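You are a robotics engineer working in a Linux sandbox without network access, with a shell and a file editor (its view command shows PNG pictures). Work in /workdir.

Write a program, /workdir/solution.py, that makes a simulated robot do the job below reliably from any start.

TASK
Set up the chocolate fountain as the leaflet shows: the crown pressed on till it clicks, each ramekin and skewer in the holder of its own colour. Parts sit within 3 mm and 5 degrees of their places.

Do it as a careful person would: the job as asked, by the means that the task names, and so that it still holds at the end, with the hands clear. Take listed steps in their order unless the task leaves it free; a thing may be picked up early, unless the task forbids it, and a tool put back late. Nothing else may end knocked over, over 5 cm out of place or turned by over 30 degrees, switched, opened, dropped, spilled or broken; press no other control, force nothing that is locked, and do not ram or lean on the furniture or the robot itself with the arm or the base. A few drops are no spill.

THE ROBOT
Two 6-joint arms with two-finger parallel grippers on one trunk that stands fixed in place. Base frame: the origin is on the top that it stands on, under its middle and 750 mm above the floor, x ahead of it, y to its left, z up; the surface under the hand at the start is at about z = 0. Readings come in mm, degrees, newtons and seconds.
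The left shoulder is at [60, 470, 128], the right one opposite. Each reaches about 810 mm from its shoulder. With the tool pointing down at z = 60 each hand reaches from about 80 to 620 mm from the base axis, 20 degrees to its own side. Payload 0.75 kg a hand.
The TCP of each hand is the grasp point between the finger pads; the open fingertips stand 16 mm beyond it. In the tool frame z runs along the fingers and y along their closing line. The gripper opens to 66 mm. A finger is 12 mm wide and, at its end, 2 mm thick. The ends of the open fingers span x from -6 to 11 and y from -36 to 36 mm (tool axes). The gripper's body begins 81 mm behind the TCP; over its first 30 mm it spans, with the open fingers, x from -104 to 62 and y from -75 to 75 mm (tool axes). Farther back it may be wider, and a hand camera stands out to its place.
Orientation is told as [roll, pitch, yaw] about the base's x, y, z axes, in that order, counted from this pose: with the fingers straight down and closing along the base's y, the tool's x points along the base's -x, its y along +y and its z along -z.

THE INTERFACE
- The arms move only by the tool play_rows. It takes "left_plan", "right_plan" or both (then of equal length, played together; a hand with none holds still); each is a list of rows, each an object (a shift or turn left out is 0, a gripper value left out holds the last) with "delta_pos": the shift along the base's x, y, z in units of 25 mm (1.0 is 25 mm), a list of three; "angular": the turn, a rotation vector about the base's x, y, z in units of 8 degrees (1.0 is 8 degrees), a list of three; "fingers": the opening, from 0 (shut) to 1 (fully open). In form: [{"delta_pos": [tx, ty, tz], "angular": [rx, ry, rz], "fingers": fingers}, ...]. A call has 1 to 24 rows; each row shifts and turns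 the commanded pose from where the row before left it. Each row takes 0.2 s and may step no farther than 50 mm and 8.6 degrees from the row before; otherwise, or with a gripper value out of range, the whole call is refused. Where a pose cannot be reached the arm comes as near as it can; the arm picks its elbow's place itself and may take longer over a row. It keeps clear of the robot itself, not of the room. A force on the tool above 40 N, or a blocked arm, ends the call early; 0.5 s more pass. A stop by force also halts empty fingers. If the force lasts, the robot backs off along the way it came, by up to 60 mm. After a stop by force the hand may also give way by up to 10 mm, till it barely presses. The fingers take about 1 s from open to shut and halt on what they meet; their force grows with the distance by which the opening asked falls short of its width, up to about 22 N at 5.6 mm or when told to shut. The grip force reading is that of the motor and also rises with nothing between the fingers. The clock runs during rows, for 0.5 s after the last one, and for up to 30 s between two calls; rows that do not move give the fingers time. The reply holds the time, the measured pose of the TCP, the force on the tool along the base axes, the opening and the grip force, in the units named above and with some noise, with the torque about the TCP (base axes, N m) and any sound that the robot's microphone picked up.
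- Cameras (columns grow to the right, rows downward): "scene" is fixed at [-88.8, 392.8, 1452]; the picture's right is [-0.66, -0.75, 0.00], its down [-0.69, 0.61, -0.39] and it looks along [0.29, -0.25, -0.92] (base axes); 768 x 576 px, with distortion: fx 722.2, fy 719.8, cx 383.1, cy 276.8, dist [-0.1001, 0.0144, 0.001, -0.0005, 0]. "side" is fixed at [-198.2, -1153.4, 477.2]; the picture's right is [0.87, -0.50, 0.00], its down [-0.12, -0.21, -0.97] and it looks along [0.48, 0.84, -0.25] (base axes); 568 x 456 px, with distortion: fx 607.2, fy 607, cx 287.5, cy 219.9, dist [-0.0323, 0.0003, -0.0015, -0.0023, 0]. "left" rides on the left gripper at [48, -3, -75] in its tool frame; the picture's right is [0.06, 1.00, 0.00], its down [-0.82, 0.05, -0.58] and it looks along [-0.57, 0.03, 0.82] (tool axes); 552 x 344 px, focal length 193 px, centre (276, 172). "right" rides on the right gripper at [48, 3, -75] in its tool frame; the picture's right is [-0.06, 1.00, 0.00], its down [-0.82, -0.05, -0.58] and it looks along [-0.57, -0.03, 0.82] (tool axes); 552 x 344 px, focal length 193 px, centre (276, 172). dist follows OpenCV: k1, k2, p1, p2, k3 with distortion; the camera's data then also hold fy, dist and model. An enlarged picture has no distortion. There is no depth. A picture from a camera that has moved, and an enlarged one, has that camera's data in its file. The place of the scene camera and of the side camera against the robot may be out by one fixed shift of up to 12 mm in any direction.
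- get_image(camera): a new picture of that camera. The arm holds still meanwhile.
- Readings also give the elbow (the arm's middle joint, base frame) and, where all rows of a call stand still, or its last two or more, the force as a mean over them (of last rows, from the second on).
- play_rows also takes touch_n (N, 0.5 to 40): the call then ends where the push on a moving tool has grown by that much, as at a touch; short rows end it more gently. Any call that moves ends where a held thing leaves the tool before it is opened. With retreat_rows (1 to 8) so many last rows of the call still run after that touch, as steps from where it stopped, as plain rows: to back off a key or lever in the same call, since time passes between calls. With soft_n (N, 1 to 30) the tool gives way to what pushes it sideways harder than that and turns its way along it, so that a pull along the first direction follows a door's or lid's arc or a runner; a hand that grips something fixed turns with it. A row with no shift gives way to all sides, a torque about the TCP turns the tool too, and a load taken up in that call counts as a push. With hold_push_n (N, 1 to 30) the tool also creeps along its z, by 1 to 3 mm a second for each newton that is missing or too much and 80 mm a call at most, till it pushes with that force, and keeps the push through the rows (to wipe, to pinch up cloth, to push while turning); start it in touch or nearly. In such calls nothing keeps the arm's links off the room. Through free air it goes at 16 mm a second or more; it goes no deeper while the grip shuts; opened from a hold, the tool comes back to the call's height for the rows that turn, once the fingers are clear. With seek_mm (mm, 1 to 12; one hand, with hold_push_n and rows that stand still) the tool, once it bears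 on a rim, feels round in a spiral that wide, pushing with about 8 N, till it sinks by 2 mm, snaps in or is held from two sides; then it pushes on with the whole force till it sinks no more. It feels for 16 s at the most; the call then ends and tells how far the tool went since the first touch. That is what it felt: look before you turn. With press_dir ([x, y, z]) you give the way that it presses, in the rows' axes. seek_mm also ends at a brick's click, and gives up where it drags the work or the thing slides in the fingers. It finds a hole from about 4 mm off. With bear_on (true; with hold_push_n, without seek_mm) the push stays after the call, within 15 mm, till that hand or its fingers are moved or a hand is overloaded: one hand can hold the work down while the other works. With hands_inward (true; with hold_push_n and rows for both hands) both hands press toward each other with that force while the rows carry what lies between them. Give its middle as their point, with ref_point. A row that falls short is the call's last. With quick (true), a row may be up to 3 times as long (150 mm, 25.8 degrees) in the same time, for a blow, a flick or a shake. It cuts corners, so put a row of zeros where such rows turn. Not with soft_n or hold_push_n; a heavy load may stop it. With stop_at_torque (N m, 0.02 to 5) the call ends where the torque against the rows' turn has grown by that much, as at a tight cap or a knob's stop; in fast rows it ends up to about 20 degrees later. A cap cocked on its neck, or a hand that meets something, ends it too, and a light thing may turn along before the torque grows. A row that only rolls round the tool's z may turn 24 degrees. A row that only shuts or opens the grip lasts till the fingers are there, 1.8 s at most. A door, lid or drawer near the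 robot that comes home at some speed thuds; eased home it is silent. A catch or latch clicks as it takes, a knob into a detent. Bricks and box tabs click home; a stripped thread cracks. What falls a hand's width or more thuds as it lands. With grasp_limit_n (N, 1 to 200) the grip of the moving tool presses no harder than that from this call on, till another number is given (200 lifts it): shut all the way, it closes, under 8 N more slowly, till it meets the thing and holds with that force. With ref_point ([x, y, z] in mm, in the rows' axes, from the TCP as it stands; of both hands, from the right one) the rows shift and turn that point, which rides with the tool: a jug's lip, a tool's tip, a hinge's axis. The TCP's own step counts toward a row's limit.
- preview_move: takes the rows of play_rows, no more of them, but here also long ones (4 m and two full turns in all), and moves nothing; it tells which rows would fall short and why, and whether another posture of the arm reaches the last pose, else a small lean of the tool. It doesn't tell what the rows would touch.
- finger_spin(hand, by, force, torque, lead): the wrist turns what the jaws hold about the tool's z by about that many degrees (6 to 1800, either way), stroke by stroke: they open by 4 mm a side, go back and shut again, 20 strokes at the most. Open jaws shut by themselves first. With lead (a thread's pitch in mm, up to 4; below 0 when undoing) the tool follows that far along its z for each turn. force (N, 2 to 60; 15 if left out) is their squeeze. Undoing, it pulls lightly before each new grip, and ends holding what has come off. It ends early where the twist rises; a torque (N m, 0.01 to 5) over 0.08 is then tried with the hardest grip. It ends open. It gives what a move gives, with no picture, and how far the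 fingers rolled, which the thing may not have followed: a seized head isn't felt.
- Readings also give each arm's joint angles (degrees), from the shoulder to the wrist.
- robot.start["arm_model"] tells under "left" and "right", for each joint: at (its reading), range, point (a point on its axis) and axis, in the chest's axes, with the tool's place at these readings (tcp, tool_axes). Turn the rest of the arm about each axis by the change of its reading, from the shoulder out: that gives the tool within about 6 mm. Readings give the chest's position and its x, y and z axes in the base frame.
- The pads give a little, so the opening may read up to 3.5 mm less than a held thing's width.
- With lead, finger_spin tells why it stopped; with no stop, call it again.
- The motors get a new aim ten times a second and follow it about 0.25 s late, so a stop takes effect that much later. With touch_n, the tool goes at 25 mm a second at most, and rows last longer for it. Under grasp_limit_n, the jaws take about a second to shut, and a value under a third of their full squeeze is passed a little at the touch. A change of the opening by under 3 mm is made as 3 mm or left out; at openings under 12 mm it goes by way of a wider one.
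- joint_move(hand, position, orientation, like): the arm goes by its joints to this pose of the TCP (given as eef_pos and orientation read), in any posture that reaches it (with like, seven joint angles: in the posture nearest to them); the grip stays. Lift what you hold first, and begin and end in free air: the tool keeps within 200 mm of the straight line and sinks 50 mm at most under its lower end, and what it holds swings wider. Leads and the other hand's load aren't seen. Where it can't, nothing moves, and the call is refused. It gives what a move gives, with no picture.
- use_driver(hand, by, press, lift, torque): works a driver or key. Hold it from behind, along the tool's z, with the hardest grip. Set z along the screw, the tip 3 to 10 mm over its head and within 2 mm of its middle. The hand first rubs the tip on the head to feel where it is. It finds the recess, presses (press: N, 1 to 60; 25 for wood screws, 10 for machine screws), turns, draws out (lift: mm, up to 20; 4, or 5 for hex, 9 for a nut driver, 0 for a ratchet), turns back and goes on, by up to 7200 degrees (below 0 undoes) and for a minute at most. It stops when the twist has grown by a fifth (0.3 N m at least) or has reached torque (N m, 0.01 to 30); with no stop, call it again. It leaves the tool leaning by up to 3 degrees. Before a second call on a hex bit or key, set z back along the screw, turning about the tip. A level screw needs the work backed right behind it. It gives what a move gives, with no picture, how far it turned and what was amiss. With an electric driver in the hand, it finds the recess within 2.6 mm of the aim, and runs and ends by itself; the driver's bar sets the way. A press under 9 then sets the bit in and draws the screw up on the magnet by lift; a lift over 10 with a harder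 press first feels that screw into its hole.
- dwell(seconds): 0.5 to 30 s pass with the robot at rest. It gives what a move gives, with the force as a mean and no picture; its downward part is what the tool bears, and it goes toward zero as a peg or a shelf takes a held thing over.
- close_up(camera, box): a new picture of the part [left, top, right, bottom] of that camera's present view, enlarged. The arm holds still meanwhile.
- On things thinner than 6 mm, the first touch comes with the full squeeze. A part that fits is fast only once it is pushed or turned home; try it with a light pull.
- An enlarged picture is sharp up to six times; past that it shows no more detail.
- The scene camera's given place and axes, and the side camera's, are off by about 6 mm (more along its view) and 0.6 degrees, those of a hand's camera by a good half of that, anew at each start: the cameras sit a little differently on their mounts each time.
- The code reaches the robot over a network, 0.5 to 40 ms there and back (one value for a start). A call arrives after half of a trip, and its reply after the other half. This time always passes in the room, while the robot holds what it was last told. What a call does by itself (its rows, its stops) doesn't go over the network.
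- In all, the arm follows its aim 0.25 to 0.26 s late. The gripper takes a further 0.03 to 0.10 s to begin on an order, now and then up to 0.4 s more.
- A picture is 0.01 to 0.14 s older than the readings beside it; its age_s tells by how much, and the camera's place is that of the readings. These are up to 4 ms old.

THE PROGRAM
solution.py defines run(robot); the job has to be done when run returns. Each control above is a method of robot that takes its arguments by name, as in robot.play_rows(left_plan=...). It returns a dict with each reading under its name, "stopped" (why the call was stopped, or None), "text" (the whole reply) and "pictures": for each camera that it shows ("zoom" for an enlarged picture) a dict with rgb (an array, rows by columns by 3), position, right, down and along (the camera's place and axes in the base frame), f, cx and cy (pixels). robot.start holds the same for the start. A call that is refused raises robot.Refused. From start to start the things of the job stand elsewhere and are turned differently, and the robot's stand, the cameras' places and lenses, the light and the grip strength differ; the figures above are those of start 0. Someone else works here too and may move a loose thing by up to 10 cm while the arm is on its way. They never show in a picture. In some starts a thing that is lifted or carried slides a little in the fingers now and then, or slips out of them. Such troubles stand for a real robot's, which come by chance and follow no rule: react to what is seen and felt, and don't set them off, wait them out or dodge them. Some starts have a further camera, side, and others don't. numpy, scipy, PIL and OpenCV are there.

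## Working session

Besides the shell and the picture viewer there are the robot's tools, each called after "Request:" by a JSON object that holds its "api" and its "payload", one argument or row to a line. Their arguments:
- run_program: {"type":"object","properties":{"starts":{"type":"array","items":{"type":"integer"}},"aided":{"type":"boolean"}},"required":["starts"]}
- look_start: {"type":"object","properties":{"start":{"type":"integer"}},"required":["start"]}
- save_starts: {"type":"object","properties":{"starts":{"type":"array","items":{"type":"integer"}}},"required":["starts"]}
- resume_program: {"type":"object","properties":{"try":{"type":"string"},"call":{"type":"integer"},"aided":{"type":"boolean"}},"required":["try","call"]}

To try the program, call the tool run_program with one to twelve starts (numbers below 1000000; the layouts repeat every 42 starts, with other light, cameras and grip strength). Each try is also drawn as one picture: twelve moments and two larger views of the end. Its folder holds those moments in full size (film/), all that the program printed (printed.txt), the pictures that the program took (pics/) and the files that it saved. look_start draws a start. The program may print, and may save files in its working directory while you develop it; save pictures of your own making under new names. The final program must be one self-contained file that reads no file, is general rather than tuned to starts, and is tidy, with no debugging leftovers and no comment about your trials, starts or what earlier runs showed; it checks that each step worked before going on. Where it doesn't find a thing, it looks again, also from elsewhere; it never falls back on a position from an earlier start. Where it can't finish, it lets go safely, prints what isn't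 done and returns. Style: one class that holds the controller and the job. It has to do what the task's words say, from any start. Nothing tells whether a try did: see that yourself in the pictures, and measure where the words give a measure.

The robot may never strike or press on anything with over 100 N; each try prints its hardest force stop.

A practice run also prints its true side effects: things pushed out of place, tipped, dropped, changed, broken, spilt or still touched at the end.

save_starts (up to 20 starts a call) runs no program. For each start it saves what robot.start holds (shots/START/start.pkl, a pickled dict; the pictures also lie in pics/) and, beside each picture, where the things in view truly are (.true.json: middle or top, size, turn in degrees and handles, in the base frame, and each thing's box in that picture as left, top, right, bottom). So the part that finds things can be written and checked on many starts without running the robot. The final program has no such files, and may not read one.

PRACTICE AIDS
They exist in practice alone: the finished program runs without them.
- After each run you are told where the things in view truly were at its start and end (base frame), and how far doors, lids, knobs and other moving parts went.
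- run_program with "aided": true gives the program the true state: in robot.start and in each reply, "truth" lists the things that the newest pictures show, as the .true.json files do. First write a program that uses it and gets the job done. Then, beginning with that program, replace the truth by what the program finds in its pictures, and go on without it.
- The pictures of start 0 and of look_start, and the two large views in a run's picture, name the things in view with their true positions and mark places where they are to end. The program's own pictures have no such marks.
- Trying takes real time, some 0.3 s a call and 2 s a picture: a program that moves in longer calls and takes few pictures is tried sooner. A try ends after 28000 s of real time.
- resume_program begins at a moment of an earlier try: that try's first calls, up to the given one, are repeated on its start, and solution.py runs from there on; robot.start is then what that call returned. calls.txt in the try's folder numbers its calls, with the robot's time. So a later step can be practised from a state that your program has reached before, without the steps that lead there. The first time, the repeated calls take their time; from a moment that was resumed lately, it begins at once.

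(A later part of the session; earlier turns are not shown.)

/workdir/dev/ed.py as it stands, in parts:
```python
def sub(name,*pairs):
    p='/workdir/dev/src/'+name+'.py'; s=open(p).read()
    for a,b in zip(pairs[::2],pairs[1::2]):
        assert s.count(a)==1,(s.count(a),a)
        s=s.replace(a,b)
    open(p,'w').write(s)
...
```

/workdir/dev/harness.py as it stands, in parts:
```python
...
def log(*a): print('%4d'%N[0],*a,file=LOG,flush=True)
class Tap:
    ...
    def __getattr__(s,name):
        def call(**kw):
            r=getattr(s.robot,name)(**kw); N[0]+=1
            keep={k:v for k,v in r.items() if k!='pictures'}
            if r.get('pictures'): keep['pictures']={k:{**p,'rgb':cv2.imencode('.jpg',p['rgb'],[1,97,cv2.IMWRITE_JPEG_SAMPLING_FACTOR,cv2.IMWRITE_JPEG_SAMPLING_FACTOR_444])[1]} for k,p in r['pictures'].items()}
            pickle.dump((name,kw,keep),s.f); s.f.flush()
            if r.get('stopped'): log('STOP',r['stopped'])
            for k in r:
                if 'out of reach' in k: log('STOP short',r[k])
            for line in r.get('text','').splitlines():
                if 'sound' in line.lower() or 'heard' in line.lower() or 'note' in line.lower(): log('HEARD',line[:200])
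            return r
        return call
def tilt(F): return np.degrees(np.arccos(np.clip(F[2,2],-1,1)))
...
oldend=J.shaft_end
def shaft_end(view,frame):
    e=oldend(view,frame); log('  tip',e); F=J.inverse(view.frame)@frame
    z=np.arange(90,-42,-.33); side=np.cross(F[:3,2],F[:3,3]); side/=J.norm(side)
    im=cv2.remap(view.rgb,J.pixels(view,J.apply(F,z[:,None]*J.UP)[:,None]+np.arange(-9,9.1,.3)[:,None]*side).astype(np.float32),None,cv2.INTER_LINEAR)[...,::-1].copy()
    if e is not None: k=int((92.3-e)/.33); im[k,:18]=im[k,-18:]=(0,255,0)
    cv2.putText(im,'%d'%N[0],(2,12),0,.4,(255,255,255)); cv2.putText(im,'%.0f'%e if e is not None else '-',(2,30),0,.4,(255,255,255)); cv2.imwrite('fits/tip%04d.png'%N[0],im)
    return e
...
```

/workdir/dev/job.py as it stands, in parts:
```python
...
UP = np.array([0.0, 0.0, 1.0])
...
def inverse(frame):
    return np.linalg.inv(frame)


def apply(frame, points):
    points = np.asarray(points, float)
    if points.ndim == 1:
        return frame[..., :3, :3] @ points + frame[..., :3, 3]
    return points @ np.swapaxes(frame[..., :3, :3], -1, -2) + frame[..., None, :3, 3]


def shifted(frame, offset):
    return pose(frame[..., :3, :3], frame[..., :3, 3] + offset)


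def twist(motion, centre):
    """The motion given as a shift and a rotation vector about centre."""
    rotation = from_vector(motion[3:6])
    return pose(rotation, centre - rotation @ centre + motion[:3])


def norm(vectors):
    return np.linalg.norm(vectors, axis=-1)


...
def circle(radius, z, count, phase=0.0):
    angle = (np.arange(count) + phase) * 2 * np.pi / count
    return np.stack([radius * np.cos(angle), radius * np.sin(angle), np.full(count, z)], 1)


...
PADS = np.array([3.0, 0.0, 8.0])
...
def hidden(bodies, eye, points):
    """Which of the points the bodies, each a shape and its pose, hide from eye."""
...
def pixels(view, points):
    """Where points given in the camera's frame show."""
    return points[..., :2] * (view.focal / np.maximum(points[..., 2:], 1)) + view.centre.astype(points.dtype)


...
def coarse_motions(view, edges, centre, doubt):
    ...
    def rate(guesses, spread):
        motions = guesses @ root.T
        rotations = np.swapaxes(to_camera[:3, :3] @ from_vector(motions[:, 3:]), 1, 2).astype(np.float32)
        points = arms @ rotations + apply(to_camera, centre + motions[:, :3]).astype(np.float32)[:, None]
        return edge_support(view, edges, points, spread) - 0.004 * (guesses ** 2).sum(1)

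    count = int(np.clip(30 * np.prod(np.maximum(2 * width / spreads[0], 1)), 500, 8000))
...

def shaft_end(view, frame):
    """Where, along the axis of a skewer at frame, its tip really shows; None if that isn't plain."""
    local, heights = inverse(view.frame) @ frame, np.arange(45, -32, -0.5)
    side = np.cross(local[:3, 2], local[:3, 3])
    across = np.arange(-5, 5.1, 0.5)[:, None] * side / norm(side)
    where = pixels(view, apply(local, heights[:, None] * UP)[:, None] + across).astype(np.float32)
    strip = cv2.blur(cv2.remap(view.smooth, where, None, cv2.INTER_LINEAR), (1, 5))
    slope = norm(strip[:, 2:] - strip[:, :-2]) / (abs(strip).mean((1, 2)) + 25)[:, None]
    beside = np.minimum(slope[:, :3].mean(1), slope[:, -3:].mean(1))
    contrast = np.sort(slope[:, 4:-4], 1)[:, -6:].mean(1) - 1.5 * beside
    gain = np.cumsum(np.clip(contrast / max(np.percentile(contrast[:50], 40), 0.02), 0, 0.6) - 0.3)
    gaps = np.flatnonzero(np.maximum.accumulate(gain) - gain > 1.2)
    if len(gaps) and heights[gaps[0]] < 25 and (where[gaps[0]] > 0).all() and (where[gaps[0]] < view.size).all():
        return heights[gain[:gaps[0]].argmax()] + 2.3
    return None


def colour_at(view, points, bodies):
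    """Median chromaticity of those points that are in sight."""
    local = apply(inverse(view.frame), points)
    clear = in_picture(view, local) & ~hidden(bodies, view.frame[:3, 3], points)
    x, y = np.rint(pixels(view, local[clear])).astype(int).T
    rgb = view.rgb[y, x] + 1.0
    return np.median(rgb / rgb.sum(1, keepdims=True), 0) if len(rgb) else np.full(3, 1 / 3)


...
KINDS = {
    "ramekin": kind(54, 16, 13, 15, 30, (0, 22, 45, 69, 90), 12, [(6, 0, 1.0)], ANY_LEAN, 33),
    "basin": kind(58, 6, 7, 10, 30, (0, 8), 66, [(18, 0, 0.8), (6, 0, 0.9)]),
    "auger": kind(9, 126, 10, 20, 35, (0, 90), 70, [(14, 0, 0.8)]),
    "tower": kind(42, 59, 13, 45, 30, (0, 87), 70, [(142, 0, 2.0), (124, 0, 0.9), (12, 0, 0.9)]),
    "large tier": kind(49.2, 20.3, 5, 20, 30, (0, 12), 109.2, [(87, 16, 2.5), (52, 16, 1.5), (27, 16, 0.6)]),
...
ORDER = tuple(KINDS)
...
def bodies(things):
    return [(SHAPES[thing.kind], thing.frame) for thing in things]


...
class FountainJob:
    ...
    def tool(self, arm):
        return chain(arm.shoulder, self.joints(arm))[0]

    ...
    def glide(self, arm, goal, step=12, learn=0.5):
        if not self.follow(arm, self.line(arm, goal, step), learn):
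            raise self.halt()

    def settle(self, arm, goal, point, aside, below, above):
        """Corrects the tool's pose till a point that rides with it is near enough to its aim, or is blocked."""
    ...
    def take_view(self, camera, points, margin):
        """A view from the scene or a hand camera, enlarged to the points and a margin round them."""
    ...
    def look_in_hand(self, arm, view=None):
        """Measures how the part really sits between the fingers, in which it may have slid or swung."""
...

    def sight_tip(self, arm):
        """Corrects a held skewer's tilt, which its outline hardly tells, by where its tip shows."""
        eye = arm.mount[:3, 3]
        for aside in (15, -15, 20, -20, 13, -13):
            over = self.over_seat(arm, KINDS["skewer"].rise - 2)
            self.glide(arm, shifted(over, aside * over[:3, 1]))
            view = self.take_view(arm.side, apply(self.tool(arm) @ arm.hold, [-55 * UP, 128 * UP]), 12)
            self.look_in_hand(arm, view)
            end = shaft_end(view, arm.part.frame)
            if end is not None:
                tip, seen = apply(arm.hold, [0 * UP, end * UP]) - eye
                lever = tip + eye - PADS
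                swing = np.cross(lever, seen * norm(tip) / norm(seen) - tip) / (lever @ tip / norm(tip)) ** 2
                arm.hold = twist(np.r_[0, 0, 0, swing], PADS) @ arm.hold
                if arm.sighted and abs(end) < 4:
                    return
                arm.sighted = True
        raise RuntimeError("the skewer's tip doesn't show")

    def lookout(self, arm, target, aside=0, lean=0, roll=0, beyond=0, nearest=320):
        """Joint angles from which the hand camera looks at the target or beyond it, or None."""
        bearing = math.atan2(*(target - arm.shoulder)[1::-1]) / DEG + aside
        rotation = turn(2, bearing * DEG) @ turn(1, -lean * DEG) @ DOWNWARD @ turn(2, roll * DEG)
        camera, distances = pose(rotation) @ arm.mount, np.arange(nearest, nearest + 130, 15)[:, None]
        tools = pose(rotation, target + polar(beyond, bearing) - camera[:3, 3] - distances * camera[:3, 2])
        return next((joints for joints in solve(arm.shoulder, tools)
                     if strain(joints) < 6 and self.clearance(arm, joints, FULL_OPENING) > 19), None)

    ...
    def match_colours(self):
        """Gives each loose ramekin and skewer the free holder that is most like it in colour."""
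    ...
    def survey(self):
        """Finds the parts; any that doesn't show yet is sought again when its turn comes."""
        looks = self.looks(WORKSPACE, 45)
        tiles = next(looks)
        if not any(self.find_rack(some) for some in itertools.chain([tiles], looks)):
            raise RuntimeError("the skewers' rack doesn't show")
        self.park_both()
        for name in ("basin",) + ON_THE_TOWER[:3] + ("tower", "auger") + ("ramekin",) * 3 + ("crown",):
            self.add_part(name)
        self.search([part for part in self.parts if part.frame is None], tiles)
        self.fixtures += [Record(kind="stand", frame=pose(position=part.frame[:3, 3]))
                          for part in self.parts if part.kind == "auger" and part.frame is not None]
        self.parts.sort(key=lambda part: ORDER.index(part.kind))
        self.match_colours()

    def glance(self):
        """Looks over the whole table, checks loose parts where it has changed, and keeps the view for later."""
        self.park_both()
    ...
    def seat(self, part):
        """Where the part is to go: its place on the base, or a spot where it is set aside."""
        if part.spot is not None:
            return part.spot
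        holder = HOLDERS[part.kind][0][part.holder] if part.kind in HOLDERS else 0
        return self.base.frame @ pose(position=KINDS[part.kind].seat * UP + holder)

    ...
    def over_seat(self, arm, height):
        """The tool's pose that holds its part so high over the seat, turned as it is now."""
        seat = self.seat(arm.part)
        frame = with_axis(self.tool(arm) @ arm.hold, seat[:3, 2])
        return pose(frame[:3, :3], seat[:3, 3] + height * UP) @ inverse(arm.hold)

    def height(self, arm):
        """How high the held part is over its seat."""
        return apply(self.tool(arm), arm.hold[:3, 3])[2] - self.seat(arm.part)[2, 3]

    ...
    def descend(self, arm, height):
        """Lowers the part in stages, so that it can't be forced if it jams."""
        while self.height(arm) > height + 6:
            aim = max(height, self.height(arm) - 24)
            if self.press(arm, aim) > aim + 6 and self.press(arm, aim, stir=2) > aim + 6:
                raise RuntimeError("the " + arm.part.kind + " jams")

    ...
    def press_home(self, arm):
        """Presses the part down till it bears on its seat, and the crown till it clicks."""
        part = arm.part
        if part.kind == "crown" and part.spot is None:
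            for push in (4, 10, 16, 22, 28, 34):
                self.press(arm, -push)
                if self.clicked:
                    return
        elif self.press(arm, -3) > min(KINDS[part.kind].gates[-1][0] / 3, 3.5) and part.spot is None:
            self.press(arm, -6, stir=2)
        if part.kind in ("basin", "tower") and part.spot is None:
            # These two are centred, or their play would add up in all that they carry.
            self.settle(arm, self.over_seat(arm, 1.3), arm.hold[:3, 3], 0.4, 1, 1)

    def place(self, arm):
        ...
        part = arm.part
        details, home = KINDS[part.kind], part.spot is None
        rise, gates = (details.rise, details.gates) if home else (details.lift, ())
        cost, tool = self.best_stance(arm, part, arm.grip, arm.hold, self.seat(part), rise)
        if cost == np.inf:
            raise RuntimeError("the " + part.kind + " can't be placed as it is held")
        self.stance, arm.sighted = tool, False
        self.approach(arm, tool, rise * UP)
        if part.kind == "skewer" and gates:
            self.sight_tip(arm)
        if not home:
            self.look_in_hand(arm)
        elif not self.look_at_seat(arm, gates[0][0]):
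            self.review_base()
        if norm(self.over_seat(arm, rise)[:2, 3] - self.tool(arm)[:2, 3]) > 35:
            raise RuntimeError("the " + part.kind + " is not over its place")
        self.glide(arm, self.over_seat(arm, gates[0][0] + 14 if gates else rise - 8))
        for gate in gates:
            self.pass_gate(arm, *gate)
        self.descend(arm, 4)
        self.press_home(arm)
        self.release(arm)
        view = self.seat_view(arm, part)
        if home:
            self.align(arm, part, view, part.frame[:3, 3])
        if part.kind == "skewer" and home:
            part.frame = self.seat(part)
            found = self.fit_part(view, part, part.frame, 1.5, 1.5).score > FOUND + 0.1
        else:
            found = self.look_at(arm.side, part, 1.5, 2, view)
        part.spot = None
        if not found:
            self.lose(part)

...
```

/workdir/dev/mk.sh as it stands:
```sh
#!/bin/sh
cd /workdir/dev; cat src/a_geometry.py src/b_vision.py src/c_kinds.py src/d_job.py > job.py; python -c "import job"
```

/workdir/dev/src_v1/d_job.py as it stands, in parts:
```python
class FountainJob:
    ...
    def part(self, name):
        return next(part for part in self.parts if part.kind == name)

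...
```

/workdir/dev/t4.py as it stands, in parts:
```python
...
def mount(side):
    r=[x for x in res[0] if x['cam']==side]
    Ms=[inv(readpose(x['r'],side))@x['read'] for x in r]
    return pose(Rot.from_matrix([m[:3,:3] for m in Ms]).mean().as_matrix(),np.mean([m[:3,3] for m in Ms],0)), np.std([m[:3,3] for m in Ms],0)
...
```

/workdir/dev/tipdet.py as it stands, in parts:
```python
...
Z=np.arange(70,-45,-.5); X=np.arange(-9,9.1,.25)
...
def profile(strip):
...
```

View /workdir/dev/m.png

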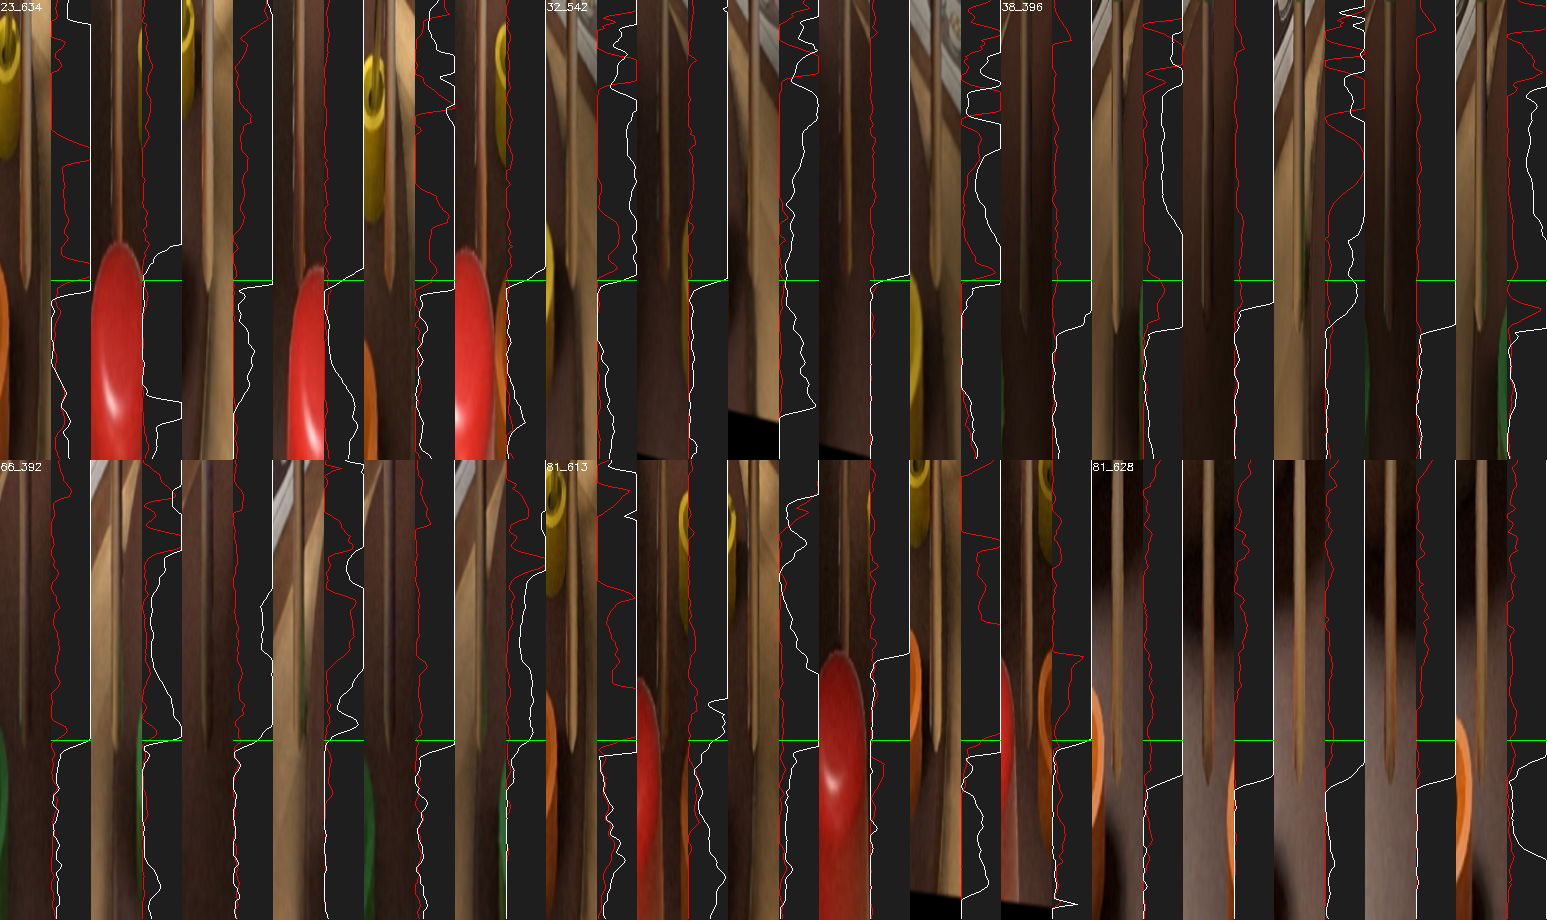

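```bash
cd /workdir/dev; cat > tipeval.py <<'EOF'
from tipdet import *
def step(st,k=.2,a=16,b=12):
    c=profile(st)[0]; u=c**2/(c**2+k*k)
    ker=np.r_[np.full(a,1/a),np.full(b,-1/b)]
    s=np.correlate(u,ker,'valid'); z=Z[a:len(Z)-b+1]+.25; ok=(z<25)&(z>-32)
    i=np.flatnonzero(ok)[s[ok].argmax()]
    return z[i],s[i]
for k in (.12,.2,.3):
    n=bad=0; diffs=[]; wrong=[]; good=[]
    for q in D:
        r=np.array([step(st,k) for st in q['strips']]); q['r']=r
        w=np.array([(r[:,1]*(abs(r[:,0]-z)<2.6)).sum() for z in r[:,0]]); z=np.median(r[abs(r[:,0]-r[w.argmax(),0])<2.6,0]); q['z']=z
        for zz,ss in r:
            (wrong if abs(zz-z)>2.6 else good).append(ss); diffs.append(zz-z)
    print(k,len(good),len(wrong),'good pct',np.percentile(good,[1,5,20,50]).round(2),'wrong',np.sort(wrong).round(2))
    if k==.2:
        print(sorted(collections.Counter(round(q['z']) for q in D).items()))
        for q in D:
            if np.ptp(q['r'][:,0])>2.6 or abs(q['z']-2)>5: print(q['name'],q['side'],'%.2f'%q['score'],' '.join('%.0f(%.2f)'%tuple(x) for x in q['r']))
EOF
python tipeval.py
```

```text
0.12 411 60 good pct [0.01 0.26 0.66 0.8 ] wrong [0.   0.   0.   0.   0.   0.   0.   0.   0.01 0.01 0.12 0.24 0.26 0.32
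 0.33 0.4  0.41 0.43 0.43 0.44 0.44 0.46 0.48 0.49 0.5  0.52 0.53 0.54
 0.54 0.56 0.57 0.58 0.58 0.58 0.58 0.61 0.63 0.64 0.64 0.64 0.65 0.67
 0.68 0.69 0.69 0.69 0.7  0.71 0.72 0.74 0.74 0.75 0.76 0.77 0.81 0.81
 0.83 0.86 0.87 0.91]
0.2 411 60 good pct [0.02 0.27 0.61 0.78] wrong [0.   0.   0.   0.   0.01 0.01 0.01 0.01 0.02 0.03 0.15 0.27 0.3  0.31
 0.33 0.33 0.34 0.35 0.37 0.37 0.39 0.39 0.43 0.43 0.43 0.44 0.46 0.48
 0.52 0.52 0.54 0.54 0.55 0.57 0.58 0.58 0.58 0.59 0.59 0.6  0.61 0.62
 0.63 0.65 0.65 0.65 0.68 0.69 0.69 0.71 0.71 0.71 0.72 0.75 0.76 0.79
 0.81 0.82 0.85 0.86]
[(-30, 3), (-26, 2), (-23, 1), (-22, 2), (-21, 1), (-20, 2), (-19, 3), (-18, 3), (-17, 1), (-16, 1), (-15, 3), (-14, 3), (-13, 1), (-12, 3), (-11, 3), (-10, 4), (-9, 4), (-8, 1), (-7, 1), (-6, 6), (-5, 12), (-4, 26), (-3, 41), (-2, 27), (-1, 17), (0, 4), (22, 1), (25, 2)]
22_23_428 right 0.65 -2(0.72) -3(0.58) -1(0.64) 18(0.43) -0(0.70)
22_23_482 left 0.65 25(0.07) -6(0.03)
22_23_516 right 0.65 -19(0.78) -21(0.73)
22_23_590 right 0.57 -13(0.78) -15(0.87)
22_23_634 left 0.83 -4(0.89) 7(0.71) -2(0.72) -0(0.76) -3(0.82) -0(0.70)
22_24_543 right 0.61 -18(0.79) -20(0.89)
22_24_625 right 0.59 -4(0.78) -6(0.50)
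22_25_440 right 0.62 -5(0.82) -5(0.70)
22_25_491 left 0.70 -5(0.91) -3(0.79)
22_25_521 right 0.66 -22(0.62) -24(0.89)
22_25_569 left 0.83 -2(0.45) -3(0.82) 0(0.39) -3(0.87)
22_25_601 right 0.70 -4(0.80) -5(0.86)
22_26_496 right 0.63 -6(0.61) -5(0.64) -3(0.65)
22_26_575 right 0.66 -18(0.80) -20(0.89)
22_26_623 left 0.73 -1(0.37) -2(0.80) 1(0.34)
22_26_654 right 0.60 -2(0.75) -5(0.92) -4(0.73)
22_26_700 left 0.72 -4(0.83) -3(0.74)
22_28_461 right 0.74 -3(0.64) -5(0.40) -5(0.60)
22_28_511 left 0.82 -4(0.78) -3(0.73)
22_28_541 right 0.72 -21(0.60) -22(0.82)
22_28_601 left 0.75 -8(0.37) -3(0.83) -1(0.59)
22_28_633 right 0.76 -10(0.84) -11(0.88)
22_28_786 left 0.83 -4(0.87) -3(0.77)
22_29_473 left 0.83 -4(0.78) -2(0.76)
22_29_502 right 0.60 -22(0.07) -21(0.00)
22_29_583 right 0.62 -18(0.76) -21(0.88)
22_29_633 left 0.84 -3(0.82) -0(0.52)
23_30_613 right 0.65 -3(0.84) 0(0.29) -1(0.71)
23_30_748 left 0.78 -1(0.54) -4(0.82) -0(0.39) -4(0.87)
23_30_781 right 0.61 -3(0.65) -6(0.88)
23_30_830 left 0.78 -4(0.88) -3(0.85)
23_31_388 right 0.72 -0(0.62) 2(0.35) -2(0.50)
23_31_472 right 0.65 -15(0.03) 20(0.01)
23_31_520 left 0.74 19(0.27) -3(0.83) -1(0.62)
23_31_552 right 0.66 -5(0.74) -6(0.87)
23_32_465 left 0.59 -14(0.00) -16(0.04)
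23_32_495 right 0.68 -18(0.64) -19(0.88)
23_32_542 left 0.73 -1(0.73) -1(0.78) -32(0.54) 0(0.84) -2(0.73)
23_32_578 right 0.61 -3(0.77) -4(0.89)
23_32_626 left 0.75 -4(0.87) 9(0.54) -1(0.58) -28(0.59) -4(0.85)
23_33_367 right 0.69 -3(0.73) -3(0.67) -3(0.74)
23_33_418 left 0.80 -4(0.89) -3(0.82)
23_33_448 right 0.63 -4(0.82) -5(0.91)
23_33_532 right 0.60 -8(0.70) -10(0.91)
23_33_577 left 0.77 -4(0.90) -4(0.86)
23_34_721 right 0.74 -7(0.71) -9(0.33) -8(0.54)
23_34_775 left 0.68 -20(0.01) -6(0.01)
23_34_806 right 0.68 -17(0.03) -32(0.00)
23_34_884 right 0.77 -10(0.78) -11(0.87)
23_34_933 left 0.78 -4(0.90) -3(0.86)
23_35_421 right 0.67 -9(0.75) -10(0.46)
23_35_495 right 0.79 -20(0.82) -21(0.86)
23_35_578 right 0.73 -18(0.77) -19(0.88)
26_64_447 right 0.63 -30(0.02) -16(0.00)
26_64_493 left 0.76 -2(0.60) -3(0.80) 6(0.33)
26_64_524 right 0.60 -4(0.81) -4(0.77)
26_72_388 right 0.66 -3(0.86) -4(0.67) -4(0.75)
26_72_440 left 0.80 -5(0.82) -4(0.88)
26_72_475 right 0.77 -14(0.77) -15(0.90)
26_72_525 left 0.73 5(0.30) -3(0.83) -2(0.70) -2(0.86)
26_72_560 right 0.75 -5(0.84) -5(0.91)
26_72_604 left 0.82 -3(0.91) 2(0.71)
26_74_373 right 0.67 -3(0.86) -1(0.81) -2(0.67) 23(0.48) -3(0.75)
26_74_429 left 0.71 -13(0.91) -11(0.81)
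26_74_458 right 0.71 -8(0.66) -11(0.88)
26_74_537 right 0.69 -10(0.79) -11(0.78)
26_74_583 left 0.78 -3(0.88) 20(0.81) -5(0.28) 8(0.60) -3(0.54) 25(0.65)
26_74_598 left 0.75 -6(0.86) -2(0.85)
26_77_458 left 0.77 -4(0.94) -3(0.81)
26_77_534 left 0.82 -11(0.35) -3(0.81) 0(0.42) -2(0.82)
26_77_567 right 0.65 -6(0.71) -8(0.61)
26_77_615 left 0.82 -10(0.89) -10(0.83)
26_83_414 right 0.67 -12(0.58) -12(0.64) -12(0.60)
26_83_504 right 0.64 -2(0.70) -5(0.89)
26_83_552 left 0.68 2(0.28) -2(0.81) -0(0.49)
26_83_583 right 0.62 -25(0.73) -27(0.86)
26_83_632 left 0.75 -4(0.91) -1(0.80) -4(0.47) -2(0.74) -4(0.88)
24_36_488 right 0.75 -13(0.74) -15(0.91)
24_36_564 right 0.74 4(0.58) -5(0.87) 6(0.71) -20(0.61) 10(0.57) -5(0.94)
24_36_579 right 0.78 -12(0.85) -12(0.74)
24_36_625 left 0.78 -3(0.85) 13(0.63)
24_37_391 right 0.61 -1(0.77) -3(0.21) 1(0.74)
24_37_502 right 0.64 -8(0.61) -11(0.81) -9(0.69)
24_37_553 left 0.79 -1(0.38) -2(0.80) 11(0.46)
24_37_584 right 0.53 22(0.43) -2(0.78) 17(0.68) 0(0.40) 4(0.69)
24_37_640 left 0.82 -3(0.81) -4(0.83)
24_37_695 left 0.84 -4(0.93) -3(0.84)
24_38_396 right 0.69 -12(0.70) -13(0.83) -7(0.75) -10(0.58) -13(0.76) -13(0.81)
24_38_449 left 0.71 -4(0.85) -2(0.81)
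24_38_478 right 0.73 -4(0.63) -5(0.88)
24_38_554 right 0.67 -4(0.75) -5(0.88)
24_38_602 left 0.70 -4(0.88) -3(0.80)
24_39_404 right 0.65 -3(0.80) -6(0.44) -3(0.71) 25(0.52) -2(0.78)
24_39_487 right 0.73 -26(0.17) 20(0.00) -18(0.15)
24_39_536 left 0.78 -13(0.43) -3(0.80) 10(0.34)
24_39_567 right 0.69 -3(0.85) -4(0.90)
24_39_613 left 0.76 -4(0.88) -3(0.79)
24_41_448 right 0.67 -1(0.73) -1(0.60) 2(0.62)
24_41_556 right 0.68 -10(0.74) -12(0.90)
24_41_605 left 0.78 -3(0.58) -3(0.80) -3(0.45) -4(0.82)
24_41_640 right 0.66 -17(0.71) -19(0.85)
24_41_689 left 0.76 -4(0.87) -3(0.86)
24_50_389 right 0.63 -10(0.61) -5(0.39) -9(0.71)
24_50_470 right 0.66 -1(0.72) -4(0.86)
24_50_546 right 0.53 -4(0.75) -6(0.84)
24_50_596 left 0.79 -3(0.47) 4(0.82) -0(0.23) 6(0.55) -3(0.71) -2(0.84)
27_66_392 right 0.66 -2(0.62) -1(0.69) -1(0.65) 1(0.50) -3(0.75) -1(0.42)
27_66_407 right 0.80 -3(0.87) -4(0.82)
27_66_458 left 0.72 22(0.14) -20(0.01)
27_66_487 right 0.66 -4(0.53) -7(0.89) -5(0.60)
27_66_568 right 0.67 -6(0.66) -5(0.77)
27_68_469 left 0.67 25(0.43) -1(0.02)
27_68_586 right 0.56 -3(0.81) -4(0.87)
27_70_420 right 0.71 -2(0.82) -0(0.54) 1(0.74) -0(0.48) -0(0.78)
27_70_479 left 0.72 -28(0.00) -6(0.02)
27_70_513 right 0.71 -13(0.68) -15(0.88)
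27_70_559 left 0.75 -2(0.61) -3(0.74) 11(0.31)
27_70_596 right 0.61 -30(0.03) -21(0.01)
27_70_645 left 0.72 -3(0.92) 17(0.37) -2(0.54) 3(0.69)
27_75_403 right 0.73 -2(0.76) -1(0.53) 2(0.66)
27_75_483 right 0.75 -29(0.80) -32(0.88)
27_75_535 left 0.78 -3(0.65) -5(0.84) 0(0.58)
27_75_565 right 0.56 -3(0.81) -5(0.74)
27_75_616 left 0.74 -3(0.88) -3(0.82)
27_78_405 right 0.74 -5(0.60) -7(0.27) -6(0.66)
27_78_485 right 0.66 -15(0.59) -19(0.87)
27_78_532 left 0.71 -1(0.56) -3(0.72) 0(0.68) -3(0.82)
27_78_570 right 0.75 -15(0.76) -17(0.89)
27_78_617 left 0.68 -4(0.80) -3(0.80)
27_81_404 right 0.79 -2(0.77) -13(0.33) -3(0.78)
27_81_484 right 0.60 -2(0.79) -5(0.90)
27_81_565 right 0.55 -2(0.81) -5(0.81)
27_81_613 left 0.78 -4(0.90) -3(0.44) -2(0.51) 21(0.86) -4(0.80) -2(0.80)
27_81_628 left 0.76 -11(0.73) -11(0.76) -11(0.68) -11(0.77) -6(0.65)
0.3 402 69 good pct [0.04 0.23 0.51 0.72] wrong [0.   0.01 0.01 0.01 0.01 0.01 0.02 0.02 0.03 0.06 0.17 0.22 0.23 0.23
 0.23 0.24 0.25 0.25 0.26 0.28 0.3  0.31 0.31 0.31 0.35 0.35 0.38 0.39
 0.4  0.4  0.42 0.44 0.46 0.47 0.47 0.48 0.5  0.5  0.52 0.52 0.53 0.54
 0.54 0.55 0.57 0.58 0.58 0.58 0.58 0.59 0.59 0.59 0.62 0.62 0.62 0.64
 0.65 0.66 0.67 0.67 0.67 0.68 0.69 0.7  0.72 0.76 0.77 0.79 0.82]
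```

```bash
cd /workdir/dev; cat ed.py; cat > /tmp/e1.py <<'EOF'
from ed import *
import re
s=open('src/b_vision.py').read()
a,b=s.index('def shaft_end'),s.index('def colour_at')
s=s[:a]+'''def shaft_end(view, frame, expected):
    """At what height, near the expected one, the shaft of a skewer at frame is seen to end, and how plainly."""
    local, heights = inverse(view.frame) @ frame, expected + np.arange(30, -40, -0.5)
    side = np.cross(local[:3, 2], local[:3, 3])
    across = np.arange(-3.5, 3.6, 0.5)[:, None] * side / norm(side)
    where = pixels(view, apply(local, heights[:, None] * UP)[:, None] + across).astype(np.float32)
    strip = cv2.blur(cv2.remap(view.smooth, where, None, cv2.INTER_LINEAR, borderMode=cv2.BORDER_REPLICATE), (1, 5))
    # The shaft shows where the strip's middle has a colour that is no blend of those on its two sides.
    inner, sides = strip[:, 3:-3], np.stack([strip[:, :2], strip[:, -2:]]).mean(2, keepdims=True)
    unlike = norm(inner - np.clip(inner, sides.min(0), sides.max(0)))
    contrast = np.sort(unlike, 1)[:, -3:].mean(1) / (abs(strip).mean((1, 2)) + 25)
    drops = np.correlate(contrast ** 2 / (contrast ** 2 + 0.04), np.r_[np.full(16, 1 / 16), np.full(12, -1 / 12)])
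    return heights[drops.argmax() + 16] + 3, drops.max()


'''+s[b:]
open('src/b_vision.py','w').write(s)
s=open('src/d_job.py').read()
a,b=s.index('    def sight_tip'),s.index('    def lookout')
s=s[:a]+'''    def look_at_shaft(self, arm, expected):
        """Where the held skewer's shaft ends, and how plainly; not at all where another part may hide that."""
        frame = self.tool(arm) @ arm.hold
        view = self.take_view(arm.side, apply(frame, [-55 * UP, 128 * UP]), 12)
        around = apply(frame, np.concatenate([circle(5, expected + z, 6) for z in (-5, 10)]))
        if hidden(bodies(part for part in self.parts if part.placed), view.frame[:3, 3], around).any():
            return expected, 0.0
        return shaft_end(view, view.frame @ inverse(arm.mount) @ arm.hold, expected)

    def sight_tip(self, arm):
        """Corrects a held skewer's tilt, which its outline hardly tells, by where views agree that its tip is."""
        self.look_in_hand(arm)
        over, votes = self.over_seat(arm, KINDS["skewer"].rise - 2), []
        inward = over[:3, 1] * np.sign(over[:3, 1] @ (self.base.frame - self.seat(arm.part))[:3, 3])
        for aside in (13, 20, -22, 16, -13, 10):
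            self.glide(arm, shifted(over, aside * inward))
            votes.append(self.look_at_shaft(arm, 0))
            ends, weights = np.transpose(votes)
            agree = abs(ends - ends[:, None]) < 3.5
            support = np.where(agree, 1, -0.5) @ weights
            if support.max() > 1.15:
                end, eye = np.average(ends, weights=weights * agree[support.argmax()]), arm.mount[:3, 3]
                tip, seen = apply(arm.hold, [0 * UP, end * UP]) - eye
                lever = tip + eye - PADS
                swing = np.cross(lever, seen * norm(tip) / norm(seen) - tip) / (lever @ tip / norm(tip)) ** 2
                arm.hold, arm.sighted = twist(np.r_[0, 0, 0, swing], PADS) @ arm.hold, True
                return
        raise RuntimeError("the skewer's tip doesn't show")

    def check_entered(self, arm):
        """Makes sure that a lowered skewer's shaft goes into its holder's mouth, and not past it."""
        mouth = 26 - self.height(arm)
        end, plainness = self.look_at_shaft(arm, mouth)
        if plainness > 0.5 and abs(end - mouth) > 10:
            raise RuntimeError("the skewer has missed its holder")

'''+s[b:]
open('src/d_job.py','w').write(s)
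sub('d_job','''        if part.kind in ("basin", "tower") and part.spot is None:
            # These two are centred, or their play would add up in all that they carry.
            self.settle(arm, self.over_seat(arm, 1.3), arm.hold[:3, 3], 0.4, 1, 1)
''','','''        self.descend(arm, 4)
        self.press_home(arm)
''','''        self.descend(arm, 4)
        if part.kind == "skewer" and home:
            self.check_entered(arm)
        self.press_home(arm)
''','''        if part.kind == "skewer" and gates:
''','''        if part.kind == "skewer" and home:
''','''        self.parts.sort(key=lambda part: ORDER.index(part.kind))
        self.match_colours()
''','''        self.match_colours()
        # Far holders are filled first, so that nothing stands between the hand's camera and the next one.
        self.parts.sort(key=lambda part: (ORDER.index(part.kind), 0 if part.holder is None else -self.seat(part)[0, 3]))
''')
s=open('harness.py').read()
s=s.replace('''def shaft_end(view,frame):
    e=oldend(view,frame); log('  tip',e);''','''def shaft_end(view,frame,ex):
    r=oldend(view,frame,ex); e=r[0]; log('  tip' if ex==0 else '  mouth','%.1f %.2f'%(e-ex,r[1]));''').replace('''    return e
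J.shaft_end''','''    return r
J.shaft_end''').replace('92.3-e','93-e')
open('harness.py','w').write(s)
EOF
PYTHONPATH=. python /tmp/e1.py; ./mk.sh; awk 'length > 120 {print FILENAME": "FNR": "length}' job.py; python -c "import harness"
```

```text
def sub(name,*pairs):
    p='/workdir/dev/src/'+name+'.py'; s=open(p).read()
    for a,b in zip(pairs[::2],pairs[1::2]):
        assert s.count(a)==1,(s.count(a),a)
        s=s.replace(a,b)
    open(p,'w').write(s)
def method(name,first,upto,text):
    p='/workdir/dev/src/'+name+'.py'; s=open(p).read()
    a=s.index(first); b=s.index(upto,a+1); open(p,'w').write(s[:a]+text+s[b:])
```

```bash
cd /workdir; ls; ls dev; cat solution.py; wc -l dev/src/*.py dev/job.py; df -h /workdir | tail -1
```

```text
dev
pics
runs
shots
solution.py
start0
__pycache__
a.png
b.png
bundle.py
calib.pkl
common.py
dbg.py
drops_off.txt
e1.py
e19.py
e2.py
e20.py
e21.py
e22.py
e23.py
e3.py
e4.py
ed.py
gates.py
gates2.py
harness.py
job.py
last.py
lib.py
m.png
m.py
m0.png
m1.png
mk.sh
models0.py
mont.py
o1.txt
o2.txt
plot.py
probe.npz
probe.py
rec.py
replay.py
s.sh
sag.npy
skewers.pkl
solution_025.py
src
src_v1
src_v2
src_v3
src_v4
t1.py
t10.py
t11.py
t12.py
t13.py
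t14.py
t15.py
t16.py
t17.py
t18.py
t19.py
t2.py
t20.py
t21.py
t22.py
t23.py
t24.py
t25.py
t26.py
t27.py
t28.py
t29.py
t3.py
t30.py
t31.py
t32.py
t33.py
t34.py
t35.py
t36.py
t37.py
t38.py
t39.py
t4.py
t40.py
t41.py
t42.py
t43.py
t44.py
t45.py
t5.py
t6.py
t7.py
t8.py
t9.py
tipdata.py
tipdet.py
tipeval.py
tips.py
vis.py
wrapper.py
import os; os.environ['OPENBLAS_NUM_THREADS']='1'
import sys; sys.path.insert(0,'/workdir/dev')
from harness import run
   277 dev/src/a_geometry.py
   352 dev/src/b_vision.py
    88 dev/src/c_kinds.py
  1354 dev/src/d_job.py
  2071 dev/job.py
  4142 total
/dev/vda        252G   27G   55G  33% /
```

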